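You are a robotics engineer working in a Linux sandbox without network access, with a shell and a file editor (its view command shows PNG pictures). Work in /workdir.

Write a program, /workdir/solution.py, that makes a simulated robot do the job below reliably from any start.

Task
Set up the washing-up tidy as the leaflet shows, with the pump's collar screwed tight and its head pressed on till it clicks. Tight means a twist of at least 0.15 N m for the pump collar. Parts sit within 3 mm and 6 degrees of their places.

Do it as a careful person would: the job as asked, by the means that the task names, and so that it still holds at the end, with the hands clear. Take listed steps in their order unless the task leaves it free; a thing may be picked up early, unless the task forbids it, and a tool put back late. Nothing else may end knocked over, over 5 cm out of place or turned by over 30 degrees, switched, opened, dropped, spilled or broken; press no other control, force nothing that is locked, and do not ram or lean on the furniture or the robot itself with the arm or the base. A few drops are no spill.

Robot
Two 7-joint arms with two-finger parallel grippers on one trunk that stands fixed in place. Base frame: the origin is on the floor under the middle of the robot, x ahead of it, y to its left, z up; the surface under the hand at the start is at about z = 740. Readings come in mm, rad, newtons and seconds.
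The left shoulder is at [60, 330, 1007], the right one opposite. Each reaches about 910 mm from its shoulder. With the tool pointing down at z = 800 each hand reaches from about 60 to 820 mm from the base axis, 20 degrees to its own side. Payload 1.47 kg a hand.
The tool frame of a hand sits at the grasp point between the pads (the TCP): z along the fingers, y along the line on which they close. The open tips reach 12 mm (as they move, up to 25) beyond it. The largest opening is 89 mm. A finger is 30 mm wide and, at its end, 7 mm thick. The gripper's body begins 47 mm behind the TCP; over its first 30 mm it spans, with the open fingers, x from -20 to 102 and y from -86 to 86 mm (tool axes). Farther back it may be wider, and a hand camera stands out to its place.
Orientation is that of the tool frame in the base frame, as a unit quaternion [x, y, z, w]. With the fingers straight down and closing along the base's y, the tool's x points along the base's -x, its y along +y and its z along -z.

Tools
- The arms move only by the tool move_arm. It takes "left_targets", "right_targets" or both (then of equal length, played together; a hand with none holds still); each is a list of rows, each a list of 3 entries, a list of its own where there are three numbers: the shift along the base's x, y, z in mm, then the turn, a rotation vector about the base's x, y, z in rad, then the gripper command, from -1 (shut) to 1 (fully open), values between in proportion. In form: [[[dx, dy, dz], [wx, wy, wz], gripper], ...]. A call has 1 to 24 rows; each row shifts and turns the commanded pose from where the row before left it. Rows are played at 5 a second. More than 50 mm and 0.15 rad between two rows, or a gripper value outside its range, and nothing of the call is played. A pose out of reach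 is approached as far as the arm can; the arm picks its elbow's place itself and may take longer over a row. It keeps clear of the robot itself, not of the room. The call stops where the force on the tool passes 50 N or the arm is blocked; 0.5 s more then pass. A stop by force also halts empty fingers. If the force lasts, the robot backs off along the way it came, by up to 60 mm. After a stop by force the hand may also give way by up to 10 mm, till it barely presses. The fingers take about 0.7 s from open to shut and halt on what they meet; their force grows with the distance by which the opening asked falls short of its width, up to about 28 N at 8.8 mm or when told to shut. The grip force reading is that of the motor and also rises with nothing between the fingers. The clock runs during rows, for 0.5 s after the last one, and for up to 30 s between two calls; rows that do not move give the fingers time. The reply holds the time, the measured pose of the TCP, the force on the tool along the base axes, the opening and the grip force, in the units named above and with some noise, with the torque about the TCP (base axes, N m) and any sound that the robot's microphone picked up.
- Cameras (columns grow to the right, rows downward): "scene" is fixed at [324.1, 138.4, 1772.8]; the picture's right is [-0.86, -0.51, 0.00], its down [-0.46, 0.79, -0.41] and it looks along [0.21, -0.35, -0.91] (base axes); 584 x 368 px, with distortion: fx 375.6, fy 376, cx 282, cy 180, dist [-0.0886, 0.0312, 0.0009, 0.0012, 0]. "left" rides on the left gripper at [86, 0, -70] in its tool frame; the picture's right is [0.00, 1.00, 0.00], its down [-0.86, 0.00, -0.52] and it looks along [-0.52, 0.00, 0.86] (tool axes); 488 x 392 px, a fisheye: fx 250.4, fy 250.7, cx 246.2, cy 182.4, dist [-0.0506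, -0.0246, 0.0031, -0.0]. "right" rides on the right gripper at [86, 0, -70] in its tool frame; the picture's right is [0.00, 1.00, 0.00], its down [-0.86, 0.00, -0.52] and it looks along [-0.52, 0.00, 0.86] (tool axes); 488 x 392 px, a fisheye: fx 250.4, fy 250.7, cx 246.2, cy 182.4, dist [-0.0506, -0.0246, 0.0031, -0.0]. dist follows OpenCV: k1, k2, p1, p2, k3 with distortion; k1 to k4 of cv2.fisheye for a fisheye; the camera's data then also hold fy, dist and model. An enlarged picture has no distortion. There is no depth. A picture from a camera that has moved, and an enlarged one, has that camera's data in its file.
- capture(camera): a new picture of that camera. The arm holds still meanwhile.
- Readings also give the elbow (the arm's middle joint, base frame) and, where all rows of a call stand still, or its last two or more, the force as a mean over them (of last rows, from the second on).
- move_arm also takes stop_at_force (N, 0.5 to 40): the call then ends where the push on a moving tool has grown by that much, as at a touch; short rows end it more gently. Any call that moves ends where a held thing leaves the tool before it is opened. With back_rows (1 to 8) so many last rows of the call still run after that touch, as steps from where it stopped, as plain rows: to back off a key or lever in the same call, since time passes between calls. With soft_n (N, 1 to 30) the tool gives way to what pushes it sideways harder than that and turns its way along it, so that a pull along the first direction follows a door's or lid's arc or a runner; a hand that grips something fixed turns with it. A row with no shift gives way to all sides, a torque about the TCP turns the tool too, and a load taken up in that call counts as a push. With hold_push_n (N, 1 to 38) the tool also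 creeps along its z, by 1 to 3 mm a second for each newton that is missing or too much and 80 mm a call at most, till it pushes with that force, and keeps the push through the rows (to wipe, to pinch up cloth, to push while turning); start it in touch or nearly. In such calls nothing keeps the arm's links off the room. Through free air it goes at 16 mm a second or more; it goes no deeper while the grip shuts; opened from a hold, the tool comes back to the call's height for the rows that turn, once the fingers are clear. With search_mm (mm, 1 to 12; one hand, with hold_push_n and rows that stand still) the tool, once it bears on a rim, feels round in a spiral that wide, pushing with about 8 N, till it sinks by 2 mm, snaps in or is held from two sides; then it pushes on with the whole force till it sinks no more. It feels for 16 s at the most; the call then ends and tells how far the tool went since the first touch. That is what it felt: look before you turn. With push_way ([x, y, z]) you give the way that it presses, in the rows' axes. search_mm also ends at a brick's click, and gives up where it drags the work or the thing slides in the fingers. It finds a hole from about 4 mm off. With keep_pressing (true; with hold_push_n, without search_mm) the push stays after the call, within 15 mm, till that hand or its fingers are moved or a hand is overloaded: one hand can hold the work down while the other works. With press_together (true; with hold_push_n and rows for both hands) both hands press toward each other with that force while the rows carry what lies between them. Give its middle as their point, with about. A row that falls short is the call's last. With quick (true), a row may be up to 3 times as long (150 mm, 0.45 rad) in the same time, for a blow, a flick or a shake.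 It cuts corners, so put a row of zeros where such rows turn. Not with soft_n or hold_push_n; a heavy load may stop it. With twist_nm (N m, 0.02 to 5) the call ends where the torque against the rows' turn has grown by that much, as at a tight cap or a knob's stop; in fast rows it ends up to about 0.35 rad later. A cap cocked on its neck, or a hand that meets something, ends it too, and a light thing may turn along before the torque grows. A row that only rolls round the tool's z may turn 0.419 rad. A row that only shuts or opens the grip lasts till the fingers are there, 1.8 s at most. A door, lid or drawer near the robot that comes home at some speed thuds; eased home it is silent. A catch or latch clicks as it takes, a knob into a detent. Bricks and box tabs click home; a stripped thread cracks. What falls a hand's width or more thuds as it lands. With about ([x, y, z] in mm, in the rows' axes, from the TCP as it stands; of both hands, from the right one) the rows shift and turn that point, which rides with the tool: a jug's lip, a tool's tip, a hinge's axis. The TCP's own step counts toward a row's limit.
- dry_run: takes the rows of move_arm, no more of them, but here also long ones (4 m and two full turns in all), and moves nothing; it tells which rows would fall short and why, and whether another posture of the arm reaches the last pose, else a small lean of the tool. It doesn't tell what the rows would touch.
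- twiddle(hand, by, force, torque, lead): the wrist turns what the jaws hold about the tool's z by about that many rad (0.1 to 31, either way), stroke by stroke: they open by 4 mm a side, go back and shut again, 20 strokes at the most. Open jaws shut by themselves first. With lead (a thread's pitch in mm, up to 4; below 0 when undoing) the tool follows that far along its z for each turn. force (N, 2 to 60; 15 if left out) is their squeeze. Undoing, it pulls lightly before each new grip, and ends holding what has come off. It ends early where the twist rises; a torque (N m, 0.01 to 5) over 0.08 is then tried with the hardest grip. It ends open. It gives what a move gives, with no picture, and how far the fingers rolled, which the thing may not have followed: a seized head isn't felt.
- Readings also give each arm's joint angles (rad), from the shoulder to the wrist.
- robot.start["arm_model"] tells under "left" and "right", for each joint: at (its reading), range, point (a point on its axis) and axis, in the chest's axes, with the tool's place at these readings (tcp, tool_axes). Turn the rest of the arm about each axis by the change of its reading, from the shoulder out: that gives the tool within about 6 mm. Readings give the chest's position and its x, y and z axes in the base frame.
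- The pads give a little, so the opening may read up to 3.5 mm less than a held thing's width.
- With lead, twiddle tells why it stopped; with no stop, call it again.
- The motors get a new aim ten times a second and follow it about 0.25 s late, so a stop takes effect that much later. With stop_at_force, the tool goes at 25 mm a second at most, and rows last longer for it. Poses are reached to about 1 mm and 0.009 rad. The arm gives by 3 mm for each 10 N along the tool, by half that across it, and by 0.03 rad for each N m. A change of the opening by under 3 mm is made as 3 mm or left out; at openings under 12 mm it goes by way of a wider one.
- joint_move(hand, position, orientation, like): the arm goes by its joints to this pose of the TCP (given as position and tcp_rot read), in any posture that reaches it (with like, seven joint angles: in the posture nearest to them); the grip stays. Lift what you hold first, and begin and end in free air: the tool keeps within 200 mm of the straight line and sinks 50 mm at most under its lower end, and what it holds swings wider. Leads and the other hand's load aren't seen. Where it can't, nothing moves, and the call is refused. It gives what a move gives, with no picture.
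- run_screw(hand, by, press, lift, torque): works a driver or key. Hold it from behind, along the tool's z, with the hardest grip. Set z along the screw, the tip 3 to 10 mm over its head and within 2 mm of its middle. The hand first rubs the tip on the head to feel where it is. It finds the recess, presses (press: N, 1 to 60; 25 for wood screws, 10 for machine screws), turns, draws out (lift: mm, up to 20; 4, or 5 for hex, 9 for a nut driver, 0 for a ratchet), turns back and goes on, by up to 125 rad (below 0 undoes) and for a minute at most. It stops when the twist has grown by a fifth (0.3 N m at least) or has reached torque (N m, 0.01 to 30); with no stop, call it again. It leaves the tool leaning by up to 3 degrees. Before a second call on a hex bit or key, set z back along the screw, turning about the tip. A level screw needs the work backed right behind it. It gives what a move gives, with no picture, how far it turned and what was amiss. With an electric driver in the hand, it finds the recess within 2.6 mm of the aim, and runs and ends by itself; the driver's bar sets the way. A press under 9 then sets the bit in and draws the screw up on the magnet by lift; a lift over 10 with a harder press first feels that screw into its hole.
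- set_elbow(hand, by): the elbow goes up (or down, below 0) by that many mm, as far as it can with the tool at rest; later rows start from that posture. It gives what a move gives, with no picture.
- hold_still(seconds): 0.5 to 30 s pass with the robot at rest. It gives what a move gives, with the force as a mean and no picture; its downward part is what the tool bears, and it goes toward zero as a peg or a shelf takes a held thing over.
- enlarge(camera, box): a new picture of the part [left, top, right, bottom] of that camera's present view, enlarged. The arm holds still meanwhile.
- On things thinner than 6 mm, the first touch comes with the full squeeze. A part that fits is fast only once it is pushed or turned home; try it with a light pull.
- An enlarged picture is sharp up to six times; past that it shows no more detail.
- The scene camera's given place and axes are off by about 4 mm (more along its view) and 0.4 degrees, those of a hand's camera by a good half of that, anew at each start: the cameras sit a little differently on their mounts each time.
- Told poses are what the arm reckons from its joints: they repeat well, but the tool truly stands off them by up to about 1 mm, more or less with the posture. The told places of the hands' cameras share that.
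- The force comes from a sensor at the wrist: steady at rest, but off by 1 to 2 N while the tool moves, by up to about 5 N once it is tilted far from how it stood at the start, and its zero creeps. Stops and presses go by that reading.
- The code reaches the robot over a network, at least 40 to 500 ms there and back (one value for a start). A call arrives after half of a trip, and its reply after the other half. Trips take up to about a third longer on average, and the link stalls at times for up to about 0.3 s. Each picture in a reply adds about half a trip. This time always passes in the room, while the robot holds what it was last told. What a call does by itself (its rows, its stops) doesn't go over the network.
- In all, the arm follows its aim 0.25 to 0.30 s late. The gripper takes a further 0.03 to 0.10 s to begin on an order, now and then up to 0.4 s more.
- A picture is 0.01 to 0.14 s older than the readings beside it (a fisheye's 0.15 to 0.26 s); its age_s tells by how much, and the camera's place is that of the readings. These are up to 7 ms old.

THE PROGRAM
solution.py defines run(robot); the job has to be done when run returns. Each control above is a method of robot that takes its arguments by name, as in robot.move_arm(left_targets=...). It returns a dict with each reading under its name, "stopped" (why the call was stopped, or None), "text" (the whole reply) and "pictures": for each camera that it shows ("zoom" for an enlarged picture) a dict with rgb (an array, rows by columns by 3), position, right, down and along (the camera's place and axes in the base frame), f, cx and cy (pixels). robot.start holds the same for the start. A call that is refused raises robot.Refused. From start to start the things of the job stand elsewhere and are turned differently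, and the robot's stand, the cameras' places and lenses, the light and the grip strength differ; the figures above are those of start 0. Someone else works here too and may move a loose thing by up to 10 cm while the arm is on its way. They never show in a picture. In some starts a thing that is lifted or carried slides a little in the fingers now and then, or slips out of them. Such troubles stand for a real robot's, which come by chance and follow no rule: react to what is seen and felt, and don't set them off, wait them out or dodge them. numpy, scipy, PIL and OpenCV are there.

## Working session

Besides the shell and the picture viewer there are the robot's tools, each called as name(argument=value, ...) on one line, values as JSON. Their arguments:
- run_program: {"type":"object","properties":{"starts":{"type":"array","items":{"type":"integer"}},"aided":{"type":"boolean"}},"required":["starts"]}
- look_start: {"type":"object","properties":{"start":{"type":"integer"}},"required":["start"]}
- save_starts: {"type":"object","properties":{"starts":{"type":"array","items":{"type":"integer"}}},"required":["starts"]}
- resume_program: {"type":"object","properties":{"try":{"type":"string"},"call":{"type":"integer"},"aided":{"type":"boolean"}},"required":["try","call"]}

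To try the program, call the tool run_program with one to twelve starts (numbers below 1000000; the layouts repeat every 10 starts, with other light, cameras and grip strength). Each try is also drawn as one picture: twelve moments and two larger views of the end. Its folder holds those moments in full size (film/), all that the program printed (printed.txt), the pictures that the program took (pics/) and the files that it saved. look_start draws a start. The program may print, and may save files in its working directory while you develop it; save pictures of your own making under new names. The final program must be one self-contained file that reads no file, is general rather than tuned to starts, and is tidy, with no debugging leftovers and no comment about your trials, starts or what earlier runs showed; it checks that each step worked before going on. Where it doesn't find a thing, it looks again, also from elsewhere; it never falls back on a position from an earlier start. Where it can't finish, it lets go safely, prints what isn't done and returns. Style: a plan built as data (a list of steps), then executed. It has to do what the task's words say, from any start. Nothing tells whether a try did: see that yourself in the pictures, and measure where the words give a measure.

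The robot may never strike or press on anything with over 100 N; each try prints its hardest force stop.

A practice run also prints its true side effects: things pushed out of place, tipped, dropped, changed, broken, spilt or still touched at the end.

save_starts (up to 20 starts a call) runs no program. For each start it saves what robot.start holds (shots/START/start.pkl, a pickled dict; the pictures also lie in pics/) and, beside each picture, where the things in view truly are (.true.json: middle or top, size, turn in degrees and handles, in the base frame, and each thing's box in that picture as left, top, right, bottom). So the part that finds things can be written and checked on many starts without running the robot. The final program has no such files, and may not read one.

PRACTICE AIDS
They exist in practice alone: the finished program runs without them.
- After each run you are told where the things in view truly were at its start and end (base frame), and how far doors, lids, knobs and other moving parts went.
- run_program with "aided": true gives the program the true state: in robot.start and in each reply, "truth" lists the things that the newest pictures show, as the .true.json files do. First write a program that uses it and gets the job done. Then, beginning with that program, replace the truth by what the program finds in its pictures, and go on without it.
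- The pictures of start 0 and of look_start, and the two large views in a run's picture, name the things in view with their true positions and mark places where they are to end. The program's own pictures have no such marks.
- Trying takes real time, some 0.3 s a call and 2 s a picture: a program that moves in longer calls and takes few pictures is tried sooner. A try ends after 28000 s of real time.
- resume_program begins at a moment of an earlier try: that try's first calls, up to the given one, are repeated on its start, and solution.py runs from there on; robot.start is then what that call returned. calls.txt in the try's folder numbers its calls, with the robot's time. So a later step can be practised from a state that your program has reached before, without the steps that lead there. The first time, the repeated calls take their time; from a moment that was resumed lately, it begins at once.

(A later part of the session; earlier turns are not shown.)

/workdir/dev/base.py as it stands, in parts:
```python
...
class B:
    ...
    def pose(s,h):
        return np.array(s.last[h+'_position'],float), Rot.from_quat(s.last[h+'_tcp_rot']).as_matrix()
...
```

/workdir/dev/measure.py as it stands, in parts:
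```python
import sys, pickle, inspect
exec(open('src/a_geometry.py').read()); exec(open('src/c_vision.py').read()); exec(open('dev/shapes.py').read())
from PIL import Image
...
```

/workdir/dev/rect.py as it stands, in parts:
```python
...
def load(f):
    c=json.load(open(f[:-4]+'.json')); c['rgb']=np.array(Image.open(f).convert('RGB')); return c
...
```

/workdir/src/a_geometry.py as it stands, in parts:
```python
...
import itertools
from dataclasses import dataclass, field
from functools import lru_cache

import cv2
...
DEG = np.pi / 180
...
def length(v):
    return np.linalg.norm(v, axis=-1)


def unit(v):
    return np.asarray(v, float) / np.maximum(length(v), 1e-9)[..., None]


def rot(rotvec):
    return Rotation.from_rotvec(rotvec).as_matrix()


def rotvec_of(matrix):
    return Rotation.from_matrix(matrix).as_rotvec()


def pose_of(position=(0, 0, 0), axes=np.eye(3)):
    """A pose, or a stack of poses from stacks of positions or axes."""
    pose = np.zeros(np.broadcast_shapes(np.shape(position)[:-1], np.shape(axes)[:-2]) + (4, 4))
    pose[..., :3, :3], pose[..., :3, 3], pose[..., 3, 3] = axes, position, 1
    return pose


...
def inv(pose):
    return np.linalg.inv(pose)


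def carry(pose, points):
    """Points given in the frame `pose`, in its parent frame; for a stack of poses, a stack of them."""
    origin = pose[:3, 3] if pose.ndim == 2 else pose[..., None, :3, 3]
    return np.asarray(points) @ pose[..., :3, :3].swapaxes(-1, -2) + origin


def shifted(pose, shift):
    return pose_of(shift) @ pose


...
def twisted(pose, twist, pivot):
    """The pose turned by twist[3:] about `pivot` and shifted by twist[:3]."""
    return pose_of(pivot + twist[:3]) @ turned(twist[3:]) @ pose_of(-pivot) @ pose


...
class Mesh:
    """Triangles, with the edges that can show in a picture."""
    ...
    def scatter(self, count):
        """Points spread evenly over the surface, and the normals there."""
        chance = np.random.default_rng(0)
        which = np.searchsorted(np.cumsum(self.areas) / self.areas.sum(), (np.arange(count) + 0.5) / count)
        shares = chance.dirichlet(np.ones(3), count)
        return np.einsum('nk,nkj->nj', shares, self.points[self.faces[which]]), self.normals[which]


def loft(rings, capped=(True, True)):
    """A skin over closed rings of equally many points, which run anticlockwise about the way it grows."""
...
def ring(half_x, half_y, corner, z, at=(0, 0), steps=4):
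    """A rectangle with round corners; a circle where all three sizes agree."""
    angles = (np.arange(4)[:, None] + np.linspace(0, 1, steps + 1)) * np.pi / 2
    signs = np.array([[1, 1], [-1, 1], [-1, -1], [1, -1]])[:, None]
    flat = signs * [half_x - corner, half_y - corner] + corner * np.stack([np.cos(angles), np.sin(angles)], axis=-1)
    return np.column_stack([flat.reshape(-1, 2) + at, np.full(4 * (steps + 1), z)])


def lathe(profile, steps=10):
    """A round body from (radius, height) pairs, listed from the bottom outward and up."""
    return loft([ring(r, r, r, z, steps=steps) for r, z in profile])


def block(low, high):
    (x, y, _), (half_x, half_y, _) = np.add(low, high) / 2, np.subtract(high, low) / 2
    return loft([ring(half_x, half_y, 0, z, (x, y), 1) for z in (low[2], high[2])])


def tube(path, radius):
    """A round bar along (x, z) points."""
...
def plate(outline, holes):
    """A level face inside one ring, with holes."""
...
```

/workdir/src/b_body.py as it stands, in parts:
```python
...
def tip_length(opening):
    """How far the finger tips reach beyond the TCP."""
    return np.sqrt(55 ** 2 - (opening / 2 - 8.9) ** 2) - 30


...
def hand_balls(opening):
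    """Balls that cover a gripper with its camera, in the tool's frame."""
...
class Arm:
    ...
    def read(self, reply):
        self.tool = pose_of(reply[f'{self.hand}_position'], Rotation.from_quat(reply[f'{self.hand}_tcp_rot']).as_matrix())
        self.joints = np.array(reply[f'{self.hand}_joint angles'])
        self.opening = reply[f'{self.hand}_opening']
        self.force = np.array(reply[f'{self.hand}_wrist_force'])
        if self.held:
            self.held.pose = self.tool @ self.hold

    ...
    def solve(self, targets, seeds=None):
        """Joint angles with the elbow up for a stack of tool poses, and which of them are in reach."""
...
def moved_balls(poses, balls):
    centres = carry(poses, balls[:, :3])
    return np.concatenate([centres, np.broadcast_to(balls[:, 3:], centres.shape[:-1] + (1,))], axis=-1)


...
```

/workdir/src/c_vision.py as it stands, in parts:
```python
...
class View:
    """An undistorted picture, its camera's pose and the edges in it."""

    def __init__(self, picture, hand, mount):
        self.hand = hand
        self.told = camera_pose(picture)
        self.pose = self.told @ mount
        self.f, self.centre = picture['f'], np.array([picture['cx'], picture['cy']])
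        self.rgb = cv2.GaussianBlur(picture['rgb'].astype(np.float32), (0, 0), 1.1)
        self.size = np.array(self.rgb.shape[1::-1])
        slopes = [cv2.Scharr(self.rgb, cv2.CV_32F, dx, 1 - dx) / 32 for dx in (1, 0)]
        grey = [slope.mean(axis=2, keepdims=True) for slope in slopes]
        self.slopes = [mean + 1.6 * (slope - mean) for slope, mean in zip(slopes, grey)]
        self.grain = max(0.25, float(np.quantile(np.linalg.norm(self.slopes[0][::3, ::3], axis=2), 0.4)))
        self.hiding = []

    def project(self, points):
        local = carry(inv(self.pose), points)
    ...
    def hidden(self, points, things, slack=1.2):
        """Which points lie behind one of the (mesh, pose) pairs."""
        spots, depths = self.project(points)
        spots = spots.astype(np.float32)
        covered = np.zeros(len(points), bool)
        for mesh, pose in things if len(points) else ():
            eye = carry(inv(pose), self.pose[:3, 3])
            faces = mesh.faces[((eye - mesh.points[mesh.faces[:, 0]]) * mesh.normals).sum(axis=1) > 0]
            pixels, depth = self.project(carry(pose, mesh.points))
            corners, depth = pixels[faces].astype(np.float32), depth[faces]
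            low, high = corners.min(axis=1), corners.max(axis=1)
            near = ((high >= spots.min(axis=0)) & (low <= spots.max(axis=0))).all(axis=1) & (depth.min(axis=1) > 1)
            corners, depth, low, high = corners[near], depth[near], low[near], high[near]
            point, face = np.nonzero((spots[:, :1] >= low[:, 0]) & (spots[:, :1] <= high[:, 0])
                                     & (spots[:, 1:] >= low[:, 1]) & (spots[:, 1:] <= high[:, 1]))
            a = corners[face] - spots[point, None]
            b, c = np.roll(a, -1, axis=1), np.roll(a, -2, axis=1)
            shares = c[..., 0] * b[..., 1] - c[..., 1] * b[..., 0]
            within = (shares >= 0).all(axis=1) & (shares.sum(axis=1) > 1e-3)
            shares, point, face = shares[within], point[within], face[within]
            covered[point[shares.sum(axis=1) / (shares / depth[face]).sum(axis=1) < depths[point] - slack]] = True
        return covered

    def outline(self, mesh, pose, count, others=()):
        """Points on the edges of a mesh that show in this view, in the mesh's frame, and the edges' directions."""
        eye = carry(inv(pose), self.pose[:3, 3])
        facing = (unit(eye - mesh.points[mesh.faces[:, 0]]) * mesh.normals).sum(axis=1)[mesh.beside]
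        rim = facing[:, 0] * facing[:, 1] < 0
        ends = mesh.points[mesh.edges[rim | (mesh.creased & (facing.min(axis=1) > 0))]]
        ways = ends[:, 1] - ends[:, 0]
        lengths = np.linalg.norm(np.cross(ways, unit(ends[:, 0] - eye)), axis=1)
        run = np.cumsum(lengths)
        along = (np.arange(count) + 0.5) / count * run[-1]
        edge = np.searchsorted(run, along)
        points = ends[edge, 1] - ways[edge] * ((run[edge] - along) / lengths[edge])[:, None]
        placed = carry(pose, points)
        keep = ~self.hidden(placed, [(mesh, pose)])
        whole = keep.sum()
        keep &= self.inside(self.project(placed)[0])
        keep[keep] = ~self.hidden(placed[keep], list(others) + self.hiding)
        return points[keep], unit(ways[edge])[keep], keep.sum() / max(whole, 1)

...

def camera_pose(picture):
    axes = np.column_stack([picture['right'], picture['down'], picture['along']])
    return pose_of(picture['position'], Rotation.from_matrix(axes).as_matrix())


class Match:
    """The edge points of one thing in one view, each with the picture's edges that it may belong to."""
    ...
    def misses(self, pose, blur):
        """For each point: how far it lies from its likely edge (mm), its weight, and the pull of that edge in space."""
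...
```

View /tmp/m.png

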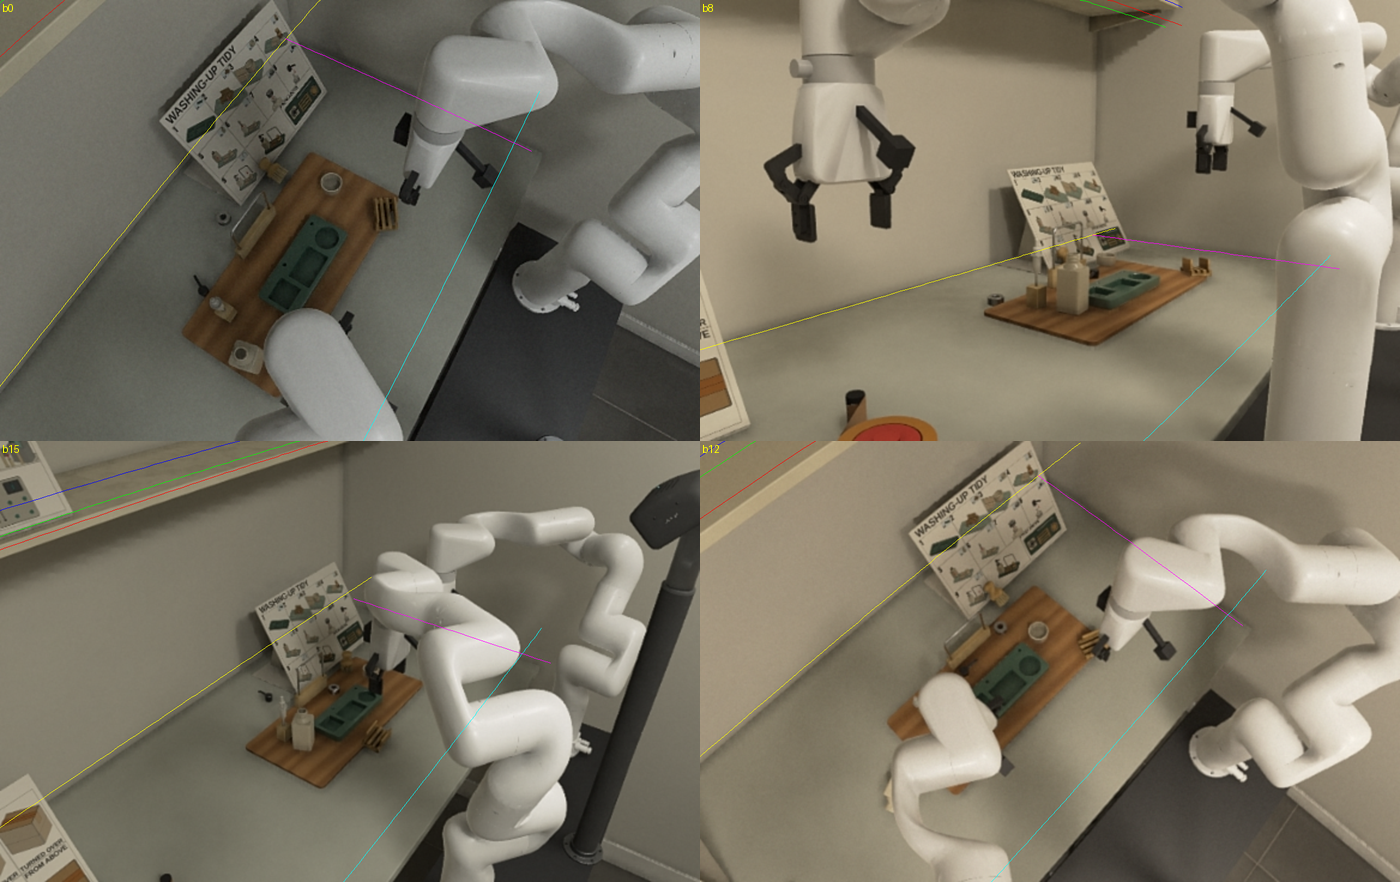

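```bash
cd /workdir && mv src/c_vision.py src/d_vision.py && sed -i 's/c_vision/d_vision/' dev/measure.py && cat > src/c_things.py <<'E'


# ---------------------------------------------------------------- the things

ROUND = 24          # a round thing counts as having this many equal sides
UPRIGHT, UPSIDE_DOWN = np.eye(3), rot(np.pi * X)
ON_SIDE, ON_END = rot(90 * DEG * X), rot(90 * DEG * Y)
GRIP = np.dtype([('tool', float, (4, 4)), ('width', float), ('flaw', float), ('stand_off', float)])


@dataclass
class Pinch:
    """A place where the pads may close on a thing, from any side."""
    centre: tuple
    axes: list          # the lines on which they may close
    width: float
    depth: float        # how far the tips reach past the centre
    flaw: float = 0.0   # how much worse it holds than the best pinch


def fan(axis, about):
    """Directions all round `about`, beginning with `axis`."""
    return list(rot(np.outer(np.arange(ROUND) * 2 * np.pi / ROUND, about)) @ axis)


class Thing:
    """A shape with its colour, its ways of resting and of being held, and its pose once that is known."""

    def __init__(self, name, pieces, colour, sides=1, rests=(UPRIGHT,), pinches=()):
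        self.name, self.mesh, self.colour = name, Mesh(*pieces), np.array(colour, float)
        self.sides, self.pinches = sides, pinches
        self.rests = [self.resting(axes) for axes in rests]
        self.skin = self.mesh.scatter(int(self.mesh.areas.sum() / (4 if pinches else 9)))[0]
        self.balls = np.column_stack([self.mesh.scatter(120)[0], np.full(120, 3.0)])
        self.pose = None

    @property
    def middle(self):
        return carry(self.pose, self.mesh.middle)

    def resting(self, axes):
        """The pose, turned like this, in which it touches z = 0 with its middle over the origin."""
        x, y, _ = axes @ self.mesh.middle
        return pose_of((-x, -y, -(self.mesh.points @ axes[2]).min()), axes)

    def grip(self, tool, width, flaw=0.0):
        stand_off = tip_length(width) - carry(inv(tool), self.mesh.points)[:, 2].min() + 20
        return np.array([(tool, width, flaw, stand_off)], GRIP)

    @cached_property
    def grips(self):
        """All tool poses, in its own frame, at which nothing but the pads touches it."""
        own, grips = cKDTree(self.skin), []
        for pinch in self.pinches:
            for closing in pinch.axes:
                for way in fan(unit(np.cross(closing, Y if abs(closing[1]) < 0.5 else X)), closing):
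                    tool = pose_of(pinch.centre + way * (pinch.depth - tip_length(pinch.width)),
                                   np.column_stack([np.cross(closing, way), closing, way]))
                    balls = moved_balls(tool, hand_balls(round(pinch.width)))
                    if (own.query(balls[:, :3], distance_upper_bound=30)[0] > balls[:, 3] - 0.9).all():
                        grips.append(self.grip(tool, pinch.width, pinch.flaw))
        return np.concatenate(grips)


def tray_shape():
    outer = [ring(120 - i, 52 - i, 10 - i, z) for i, z in ((0, 0), (0, 22.5), (0.45, 23.55), (1.5, 24))]
    pockets = [[ring(half_x + i, half_y + i, corner + i, z, at, steps) for i, z in ((0.8, 24), (0, 20), (0, 8))]
               for at, half_x, half_y, corner, steps in (((-82, 0), 27.3, 27.3, 2.8, 2), ((0, -13), 42.1, 28.3, 2.8, 2),
                                                         ((82, -13), 28.1, 28.1, 28.1, 10))]
    holes = [[ring(r, r, r, z, (x, 37)) for r, z in ((4.7, 24), (3.65, 20), (3.65, 4))] for x in (-25, 95)]
    return ([loft(outer, (True, False)), plate(outer[-1], [hollow[0] for hollow in pockets + holes])]
            + [loft(hollow, (False, True)) for hollow in pockets + holes])


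def board_shape():
    return [loft([ring(280, 135, 15, z) for z in (0, 10)]),
            block((-200, 50, 10), (-170, 80, 54)), block((-62, 108, 10), (82, 128, 54))]


def leaflet_shape():
    """The leaning sheet and, as thin panels, the frames of its pictures."""
    panels = [(a, b, low, high) for low, high in ((98, 185), (185, 270)) for a, b in ((-199, -100), (-100, 0), (0, 99), (99, 199))]
    panels += [(-199, -100, 9, 98), (-100, 49, 9, 98), (55, 192, 17, 78)]
    pieces = [block((-210, 0, 0), (210, 3, 297))]
    pieces += [block((a + 0.1, -0.3, low + 0.1), (b - 0.1, 0.1, high - 0.1)) for a, b, low, high in panels]
    return [(points @ rot(28.5 * DEG * X), faces) for points, faces in pieces]


def cradle_shape():
    return ([block((x - 5, -27, 0), (x + 5, 27, 8)) for x in (-36, 36)]
            + [block((-40.99, y - 4, 8), (40.99, y + 4, 15.5)) for y in (-23, -7.67, 7.67, 23)]
            + [block((-30, y - 2.9, 15.5), (30, y + 2.9, 41.4)) for y in (-23, 23)])


def flask_shape():
    body = [ring(26 - i, 26 - i, 7 - i, z) for i, z in ((2.6, 0), (0.8, 0.8), (0, 2.6), (0, 88.4), (0.8, 90.2), (2.6, 91))]
    neck = [(21.7, 90.5), (19.1, 96.2), (12.1, 100.8), (13.4, 105), (13.4, 118.5), (12.4, 119.6), (10.7, 119.6), (10.7, 91.5)]
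    return [loft(body), lathe(neck)]


def collar_shape():
    profile = [(15, 0), (17.6, 0), (17.6, 16.5), (15.7, 18), (8.6, 18), (8.6, 15.2), (15, 15.2), (15, 0)]
    return [loft([ring(r, r, r, z, steps=10) for r, z in profile], (False, False))]


def rail_shape():
    bend = [(46 + 14 * np.cos(a), 121.5 + 14 * np.sin(a)) for a in np.linspace(0, np.pi / 2, 6)]
    half = [(60, 0), (60, 119.5)] + bend + [(44, 135.5)]
    return [tube(half + [(-x, z) for x, z in half[::-1]], 3)]


def make_things():
    brush = [(20.1, 0), (19.6, 26.5), (20.7, 26.5), (21.1, 30), (20.8, 35), (17.3, 39.7), (11, 41.7), (10.6, 49),
             (15.3, 56), (17, 62), (16.2, 67), (12.3, 70.4), (6, 71.7)]
    barrel = [(2.9, 0), (2.9, 65.5), (8.4, 73.6), (8.4, 105), (13, 105), (13, 107.5), (7.45, 107.5), (7.45, 120.6),
              (4, 123), (4, 137.9), (2.9, 139)]
    dish = [(26, 0), (27, 1), (27, 25), (26, 26), (24.7, 26), (23.7, 25), (23.7, 5)]
    head = [lathe([(4, 12), (4, 0), (10.8, 0), (12, 19.4), (10, 22)]), tube([(9, 16), (37.8, 15.5), (45.1, 11)], 3.3)]
    return SimpleNamespace(
        tray=Thing('tray', tray_shape(), (0, 0, 0), 1),
        board=Thing('board', board_shape(), (0, 0, 0), 1),
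        leaflet=Thing('leaflet', leaflet_shape(), (0, 0, 0), 1),
        cradle=Thing('sponge cradle', cradle_shape(), (0, 0, 0), 2, (UPRIGHT, ON_SIDE, ON_END, UPSIDE_DOWN),
                     [Pinch((0, 0, 32), [Y], 52, 11), Pinch((0, 0, 35), [Y], 52, 6, 0.5),
                      Pinch((0, 0, 14), [Y], 54, 8, 1), Pinch((0, 20, 25), [Z, -Z], 34, 8, 2)]),
        dish=Thing('brush dish', [lathe(dish, 12)], (0, 0, 0), ROUND, (UPRIGHT, ON_END, UPSIDE_DOWN),
                   [Pinch((0, 0, 22), [Y], 54, 3.5, 0.5), Pinch((0, 0, 13), [Y], 54, 7), Pinch((0, 19, 13), [Z, -Z], 26, 10, 2)]),
        brush=Thing('palm brush', [lathe(brush)], (0, 0, 0), ROUND, (UPRIGHT, ON_END),
                    [Pinch((0, 0, 32), [Y], 42, 7), Pinch((0, 0, 62), [Y], 34, 10, 1)]),
        flask=Thing('flask', flask_shape(), (0, 0, 0), 4, (UPRIGHT, ON_END),
                    [Pinch((0, 0, 80), [Y], 52, 12), Pinch((0, 0, 65), [Y], 52, 12)]),
        barrel=Thing('pump barrel', [lathe(barrel, 8)], (0, 0, 0), ROUND, (UPRIGHT, rot(84.5 * DEG * Y)),
                     [Pinch((0, 0, 115), [Y], 15, 5), Pinch((0, 0, 125), [Y], 15, 10, 1), Pinch((0, 0, 87), [Y], 17, 6, 2)]),
        collar=Thing('pump collar', collar_shape(), (0, 0, 0), ROUND, (UPRIGHT, ON_END, UPSIDE_DOWN),
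                     [Pinch((0, 0, 10), [Y], 35.5, 6), Pinch((0, 0, 14), [Y], 35.5, 4, 0.7), Pinch((0, 0, 4), [Y], 35.5, 4, 0.7),
                      Pinch((0, 12, 9), [Z, -Z], 18, 8, 2)]),
        head=Thing('pump head', head, (0, 0, 0), 1, (UPRIGHT, ON_SIDE, ON_SIDE.T, UPSIDE_DOWN),
                   [Pinch((0, 0, 13), fan(Y, Z), 23.5, 8), Pinch((0, 0, 17), fan(Y, Z), 23.5, 5, 0.7),
                    Pinch((0, 0, 11), [Z, -Z], 22, 6, 2), Pinch((17.5, 0, 13), [X, -X], 59, 7, 4),
                    Pinch((30, 0, 15.7), fan(Y, X), 6.6, 5, 6)]),
        rail=Thing('cloth rail', rail_shape(), (0, 0, 0), 2, (UPRIGHT, ON_SIDE),
                   [Pinch((0, 0, 135.5), fan(Y, X), 6, 9), Pinch((0, 0, 135.5), [Z, -Z], 6, 1.5, 3)]))
E
python3 - <<'E'
s=open('/workdir/src/a_geometry.py').read()
s=s.replace("from functools import lru_cache\n","from functools import cached_property, lru_cache\nfrom types import SimpleNamespace\n").replace("import dataclass, field","import dataclass")
open('/workdir/src/a_geometry.py','w').write(s)

s=open('/workdir/src/d_vision.py').read()
s=s.replace('''    def __init__(self, picture, hand, mount):
        self.hand = hand
        self.told = camera_pose(picture)
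        self.pose = self.told @ mount
''','''    def __init__(self, picture, arm, robot_balls):
        self.arm, self.told = arm, camera_pose(picture)
        self.pose = self.told @ arm.mount
        local = carry(inv(self.pose), robot_balls[:, :3])
        self.balls = robot_balls[(local[:, 2] > 0) & (length(local) > robot_balls[:, 3] + 12)]
''')
s=s.replace('''        self.hiding = []

''','''
    @property
    def eye(self):
        return self.pose[:3, 3]

''')
s=s.replace("self.pose[:3, 3])\n            faces","self.eye)\n            faces").replace("eye = carry(inv(pose), self.pose[:3, 3])","eye = carry(inv(pose), self.eye)")
s=s.replace('''        keep[keep] = ~self.hidden(placed[keep], list(others) + self.hiding)
''','''        keep[keep] = ~screened(self.eye, placed[keep], self.balls)
        keep[keep] = ~self.hidden(placed[keep], others)
''')
s=s.replace('''def camera_pose(picture):''','''def screened(eye, points, balls):
    """Which points have one of the balls between themselves and the eye."""
    centres = balls[:, :3] - eye
    along = unit(points - eye) @ centres.T
    return ((length(centres) ** 2 - along ** 2 < (balls[:, 3] + 1.5) ** 2)
            & (along > 0) & (along < length(points - eye)[:, None] + 2)).any(axis=1)


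def camera_pose(picture):''')
s+='''

@dataclass
class Guess:
    """A thing's pose and how far it may be off: along x, y, z and about them."""
    thing: Thing
    pose: np.ndarray
    slack: np.ndarray
    scores: np.ndarray = None   # for each view, the share of its visible edges that the picture bears out
    shares: np.ndarray = None   # for each view, the share of its edges that should be visible

    @property
    def body(self):
        return self.thing.mesh, self.pose

    @property
    def middle(self):
        return carry(self.pose, self.thing.mesh.middle)

    @property
    def score(self):
        return float(self.scores @ self.shares / (self.shares.sum() + 0.03))


LOOSE = np.array([6, 6, 6, 0.15, 0.15, 0.15])
LEVEL = np.array([6, 6, 3, 0.003, 0.003, 0.1])
CAMERA_SLACK = np.full(3, 0.6)
MOUNT_SLACK = np.array([3, 3, 3, 0.006, 0.006, 0.006])
WIDE, FINE = (5, 3.5, 2.4), (1.6, 1.0, 0.6, 0.4)


def twist_between(before, after, point):
    """The shift of a point of a body, and the body's turn, from one pose to another."""
    return np.hstack([carry(after, point) - carry(before, point), rotvec_of(after[:3, :3] @ before[:3, :3].T)])


def fit(guesses, views, others, blurs, calibrate=False, count=260):
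    """Moves the guesses till their edges lie on those of the pictures, and scores them.

    Each camera may be a little off as well; `calibrate` also finds how the cameras sit on their mounts.
    """
    arms = list(dict.fromkeys(view.arm for view in views)) if calibrate else []
    starts, offsets = [guess.pose for guess in guesses], np.zeros((len(views), 3))
    slack = np.hstack([guess.slack for guess in guesses] + [CAMERA_SLACK] * len(views) + [MOUNT_SLACK] * len(arms))
    first_view, first_mount = 6 * len(guesses), 6 * len(guesses) + 3 * len(views)
    for view in views:
        view.pose = view.told @ view.arm.mount
    for blur in blurs:
        matches = [[Match(view, *guess.body, 3 * blur, others + [g.body for g in guesses if g is not guess], count)
                    for view in views] for guess in guesses]
        for _ in range(3):
            gone = np.hstack([twist_between(start, guess.pose, guess.thing.mesh.middle) for start, guess in zip(starts, guesses)]
                             + [offsets.ravel()] + [twist_between(np.eye(4), arm.mount, np.zeros(3)) for arm in arms])
            stiffness, force = np.diag(slack ** -2.0), -gone / slack ** 2
            for i, guess in enumerate(guesses):
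                guess.scores, guess.shares = np.zeros(len(views)), np.array([match.share for match in matches[i]])
                for k, view in enumerate(views):
                    if len(matches[i][k].points) < 8:
                        continue
                    gaps, weights, pulls, points = matches[i][k].misses(guess.pose, blur)
                    effects = np.zeros((len(gaps), len(slack)))
                    effects[:, 6 * i:6 * i + 6] = np.hstack([pulls, np.cross(points - guess.middle, pulls)])
                    effects[:, first_view + 3 * k:first_view + 3 * k + 3] = -pulls
                    if calibrate:
                        at, axes = first_mount + 6 * arms.index(view.arm), view.pose[:3, :3]
                        effects[:, at:at + 6] = -np.hstack([pulls @ axes, np.cross(points - view.eye, pulls) @ axes])
                    weighted = effects.T * weights / (2 * blur) ** 2
                    stiffness, force = stiffness + weighted @ effects, force + weighted @ gaps
                    guess.scores[k] = weights.mean()
            step = 1.2 * np.linalg.solve(stiffness, force)
            for guess, twist in zip(guesses, step[:first_view].reshape(-1, 6)):
                guess.pose = twisted(guess.pose, twist, guess.middle)
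            for arm, twist in zip(arms, step[first_mount:].reshape(-1, 6)):
                arm.mount = arm.mount @ pose_of(twist[:3], rot(twist[3:]))
            offsets += step[first_view:first_mount].reshape(-1, 3)
            for view, offset in zip(views, offsets):
                view.pose = shifted(view.told @ view.arm.mount, offset)
    return guesses
'''
open('/workdir/src/d_vision.py','w').write(s)
E
cat > t1.py <<'E'
import pickle,time
for f in ('a_geometry','b_body','c_things','d_vision'): exec(open(f'src/{f}.py').read())
t=time.time(); K=make_things(); print(time.time()-t)
for n,th in vars(K).items():
    t=time.time(); print(n,len(th.mesh.faces),len(th.skin),th.mesh.creased.sum(),len(th.grips) if th.pinches else 0,round(time.time()-t,2), np.round(th.mesh.points.min(0)),np.round(th.mesh.points.max(0)))
D,T=pickle.load(open('runs/008_start1/data.pkl','rb')); st=pickle.load(open('shots/1/start.pkl','rb'))
A={h:Arm(h,st) for h in ('left','right')}
def mk(d): return View(d['pic'],A[d['hand']],moved_balls(camera_pose(d['pic'])@inv(CAMERA),hand_balls(round(d['opening']))))
V=[mk(d) for d in D if d['tag']=='tray']
for sub in (V,V[0:3]+V[6:9],V[3:6]+V[9:]):
    for a in A.values(): a.mount=np.eye(4)
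    g=Guess(K.tray,pose_of([563,12,750],rot(-88*DEG*Z)),np.array([6,6,1,.002,.002,.1])); t=time.time(); fit([g],sub,[],WIDE+FINE,True,500); print(time.time()-t,np.round(g.pose[:3,3],2),np.round(g.scores,2))
    for a in A.values(): print(np.round(twist_between(np.eye(4),a.mount,np.zeros(3))*[1,1,1,57.3,57.3,57.3],2))
for name,th,p,yaw in (('sponge cradle',K.cradle,[492,-235,750],97),('brush dish',K.dish,[616,-205,750],0),('palm brush',K.brush,[698,-176,750],0),('square flask',K.flask,[585,205,750],-5),('pump barrel',K.barrel,[651,195,754],0),('pump collar',K.collar,[742,175,740],0),('pump head',K.head,[672,11.5,750],88),('cloth rail',K.rail,[704,0,754],-90)):
    V=[mk(d) for d in D if d['tag']==name]
    for sub in (V[:2],V[1:3]):
        g=Guess(th,pose_of(np.add(p,[3,-3,2]),rot((yaw+5)*DEG*Z)),LOOSE); t=time.time(); fit([g],sub,[],WIDE+FINE)
        print(name,round(time.time()-t,2),np.round(g.pose[:3,3]-p,2),np.round(Rotation.from_matrix(g.pose[:3,:3]).as_euler('xyz',True),1),np.round(g.scores,2),np.round(g.shares,2))
E
python3 t1.py
```

```text
0.0494539737701416
tray 830 8492 204 0 0.0 [-120.  -52.    0.] [120.  52.  24.]
board 112 38398 64 0 0.0 [-280. -135.    0.] [280. 135.  54.]
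leaflet 192 50265 144 0 0.0 [-210.    0.   -1.] [210. 144. 261.]
cradle 128 5765 96 64 0.04 [-41. -27.   0.] [41. 27. 41.]
dish 672 2953 48 86 0.03 [-27. -27.   0.] [27. 27. 26.]
brush 1040 2598 160 41 0.02 [-21. -21.   0.] [21. 21. 72.]
flask 880 7423 160 38 0.01 [-26. -26.   0.] [ 26.  26. 120.]
barrel 704 1320 224 30 0.02 [-13. -13.   0.] [ 13.  13. 139.]
collar 560 1233 200 120 0.03 [-18. -18.   0.] [18. 18. 18.]
head 496 856 192 704 0.41 [-12. -12.   0.] [47. 12. 22.]
rail 576 1786 32 414 0.13 [-63.  -3.   0.] [ 63.   3. 138.]
0.6973371505737305 [560.83   9.78 749.69] [0.58 0.54 0.67 0.67 0.66 0.64 0.59 0.63 0.73 0.66 0.75 0.65]
[-0.04 -0.05 -4.89 -0.13  0.1   0.07]
[ 0.13  1.43 -1.41 -0.14 -0.02  0.05]
0.32494544982910156 [560.85  10.16 749.4 ] [0.58 0.54 0.68 0.59 0.62 0.74]
[ 0.73  0.26 -4.48 -0.08  0.05  0.09]
[ 0.01  1.71 -1.25 -0.1   0.05  0.14]
0.3270120620727539 [560.84   9.53 749.64] [0.67 0.67 0.64 0.66 0.76 0.65]
[-0.14 -0.56 -4.71 -0.21  0.03  0.06]
[ 0.46  0.42 -1.5  -0.25 -0.11 -0.03]
sponge cradle 0.08 [-0.1   0.13 -0.71] [-0.6  0.1 97.3] [0.65 0.7 ] [1. 1.]
sponge cradle 0.08 [-0.88  0.45 -0.25] [-0.4  0.  97.3] [0.7  0.66] [1. 1.]
brush dish 0.08 [-0.64  0.04 -0.32] [-0.4 -0.6  4.7] [0.85 0.82] [1. 1.]
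brush dish 0.08 [-0.06 -0.04 -0.13] [-0.2 -0.9  3.4] [0.82 0.83] [1. 1.]
palm brush 0.09 [-1.26  0.79  1.58] [ 0.2 -0.   6.9] [0.66 0.66] [1. 1.]
palm brush 0.08 [-1.03  0.9   1.78] [ 0.1 -0.2  4.7] [0.65 0.66] [1. 1.]
square flask 0.08 [-0.56 -0.45  0.7 ] [ 0.2 -0.3 -4.8] [0.75 0.75] [1. 1.]
square flask 0.08 [-0.45 -0.36  0.82] [ 0.1 -0.1 -5.1] [0.75 0.76] [1. 1.]
pump barrel 0.08 [1.79 0.07 0.37] [ 0.2 -1.   9.6] [0.61 0.63] [1. 1.]
pump barrel 0.07 [ 0.32 -0.62  0.42] [-0.1 -0.2  4.8] [0.64 0.66] [1. 1.]
pump collar 0.08 [ 1.16 -1.52 -3.24] [-0.6  0.5  4.9] [0.69 0.64] [1. 1.]
pump collar 0.09 [ 1.12 -1.68 -3.18] [-0.1  0.2  3.1] [0.64 0.67] [1. 1.]
pump head 0.08 [-1.85 -0.34  0.67] [ 0.2 -0.2 87.5] [0.84 0.88] [1. 1.]
pump head 0.08 [-1.83 -0.82  0.72] [ 0.3  0.  87.5] [0.89 0.88] [1. 1.]
cloth rail 0.08 [ 0.42 -0.76  0.18] [  0.4   0.2 -89.8] [0.7  0.64] [1. 1.]
cloth rail 0.08 [-0.78 -1.16  0.27] [ -0.1   0.  -90.2] [0.62 0.57] [1. 1.]
```

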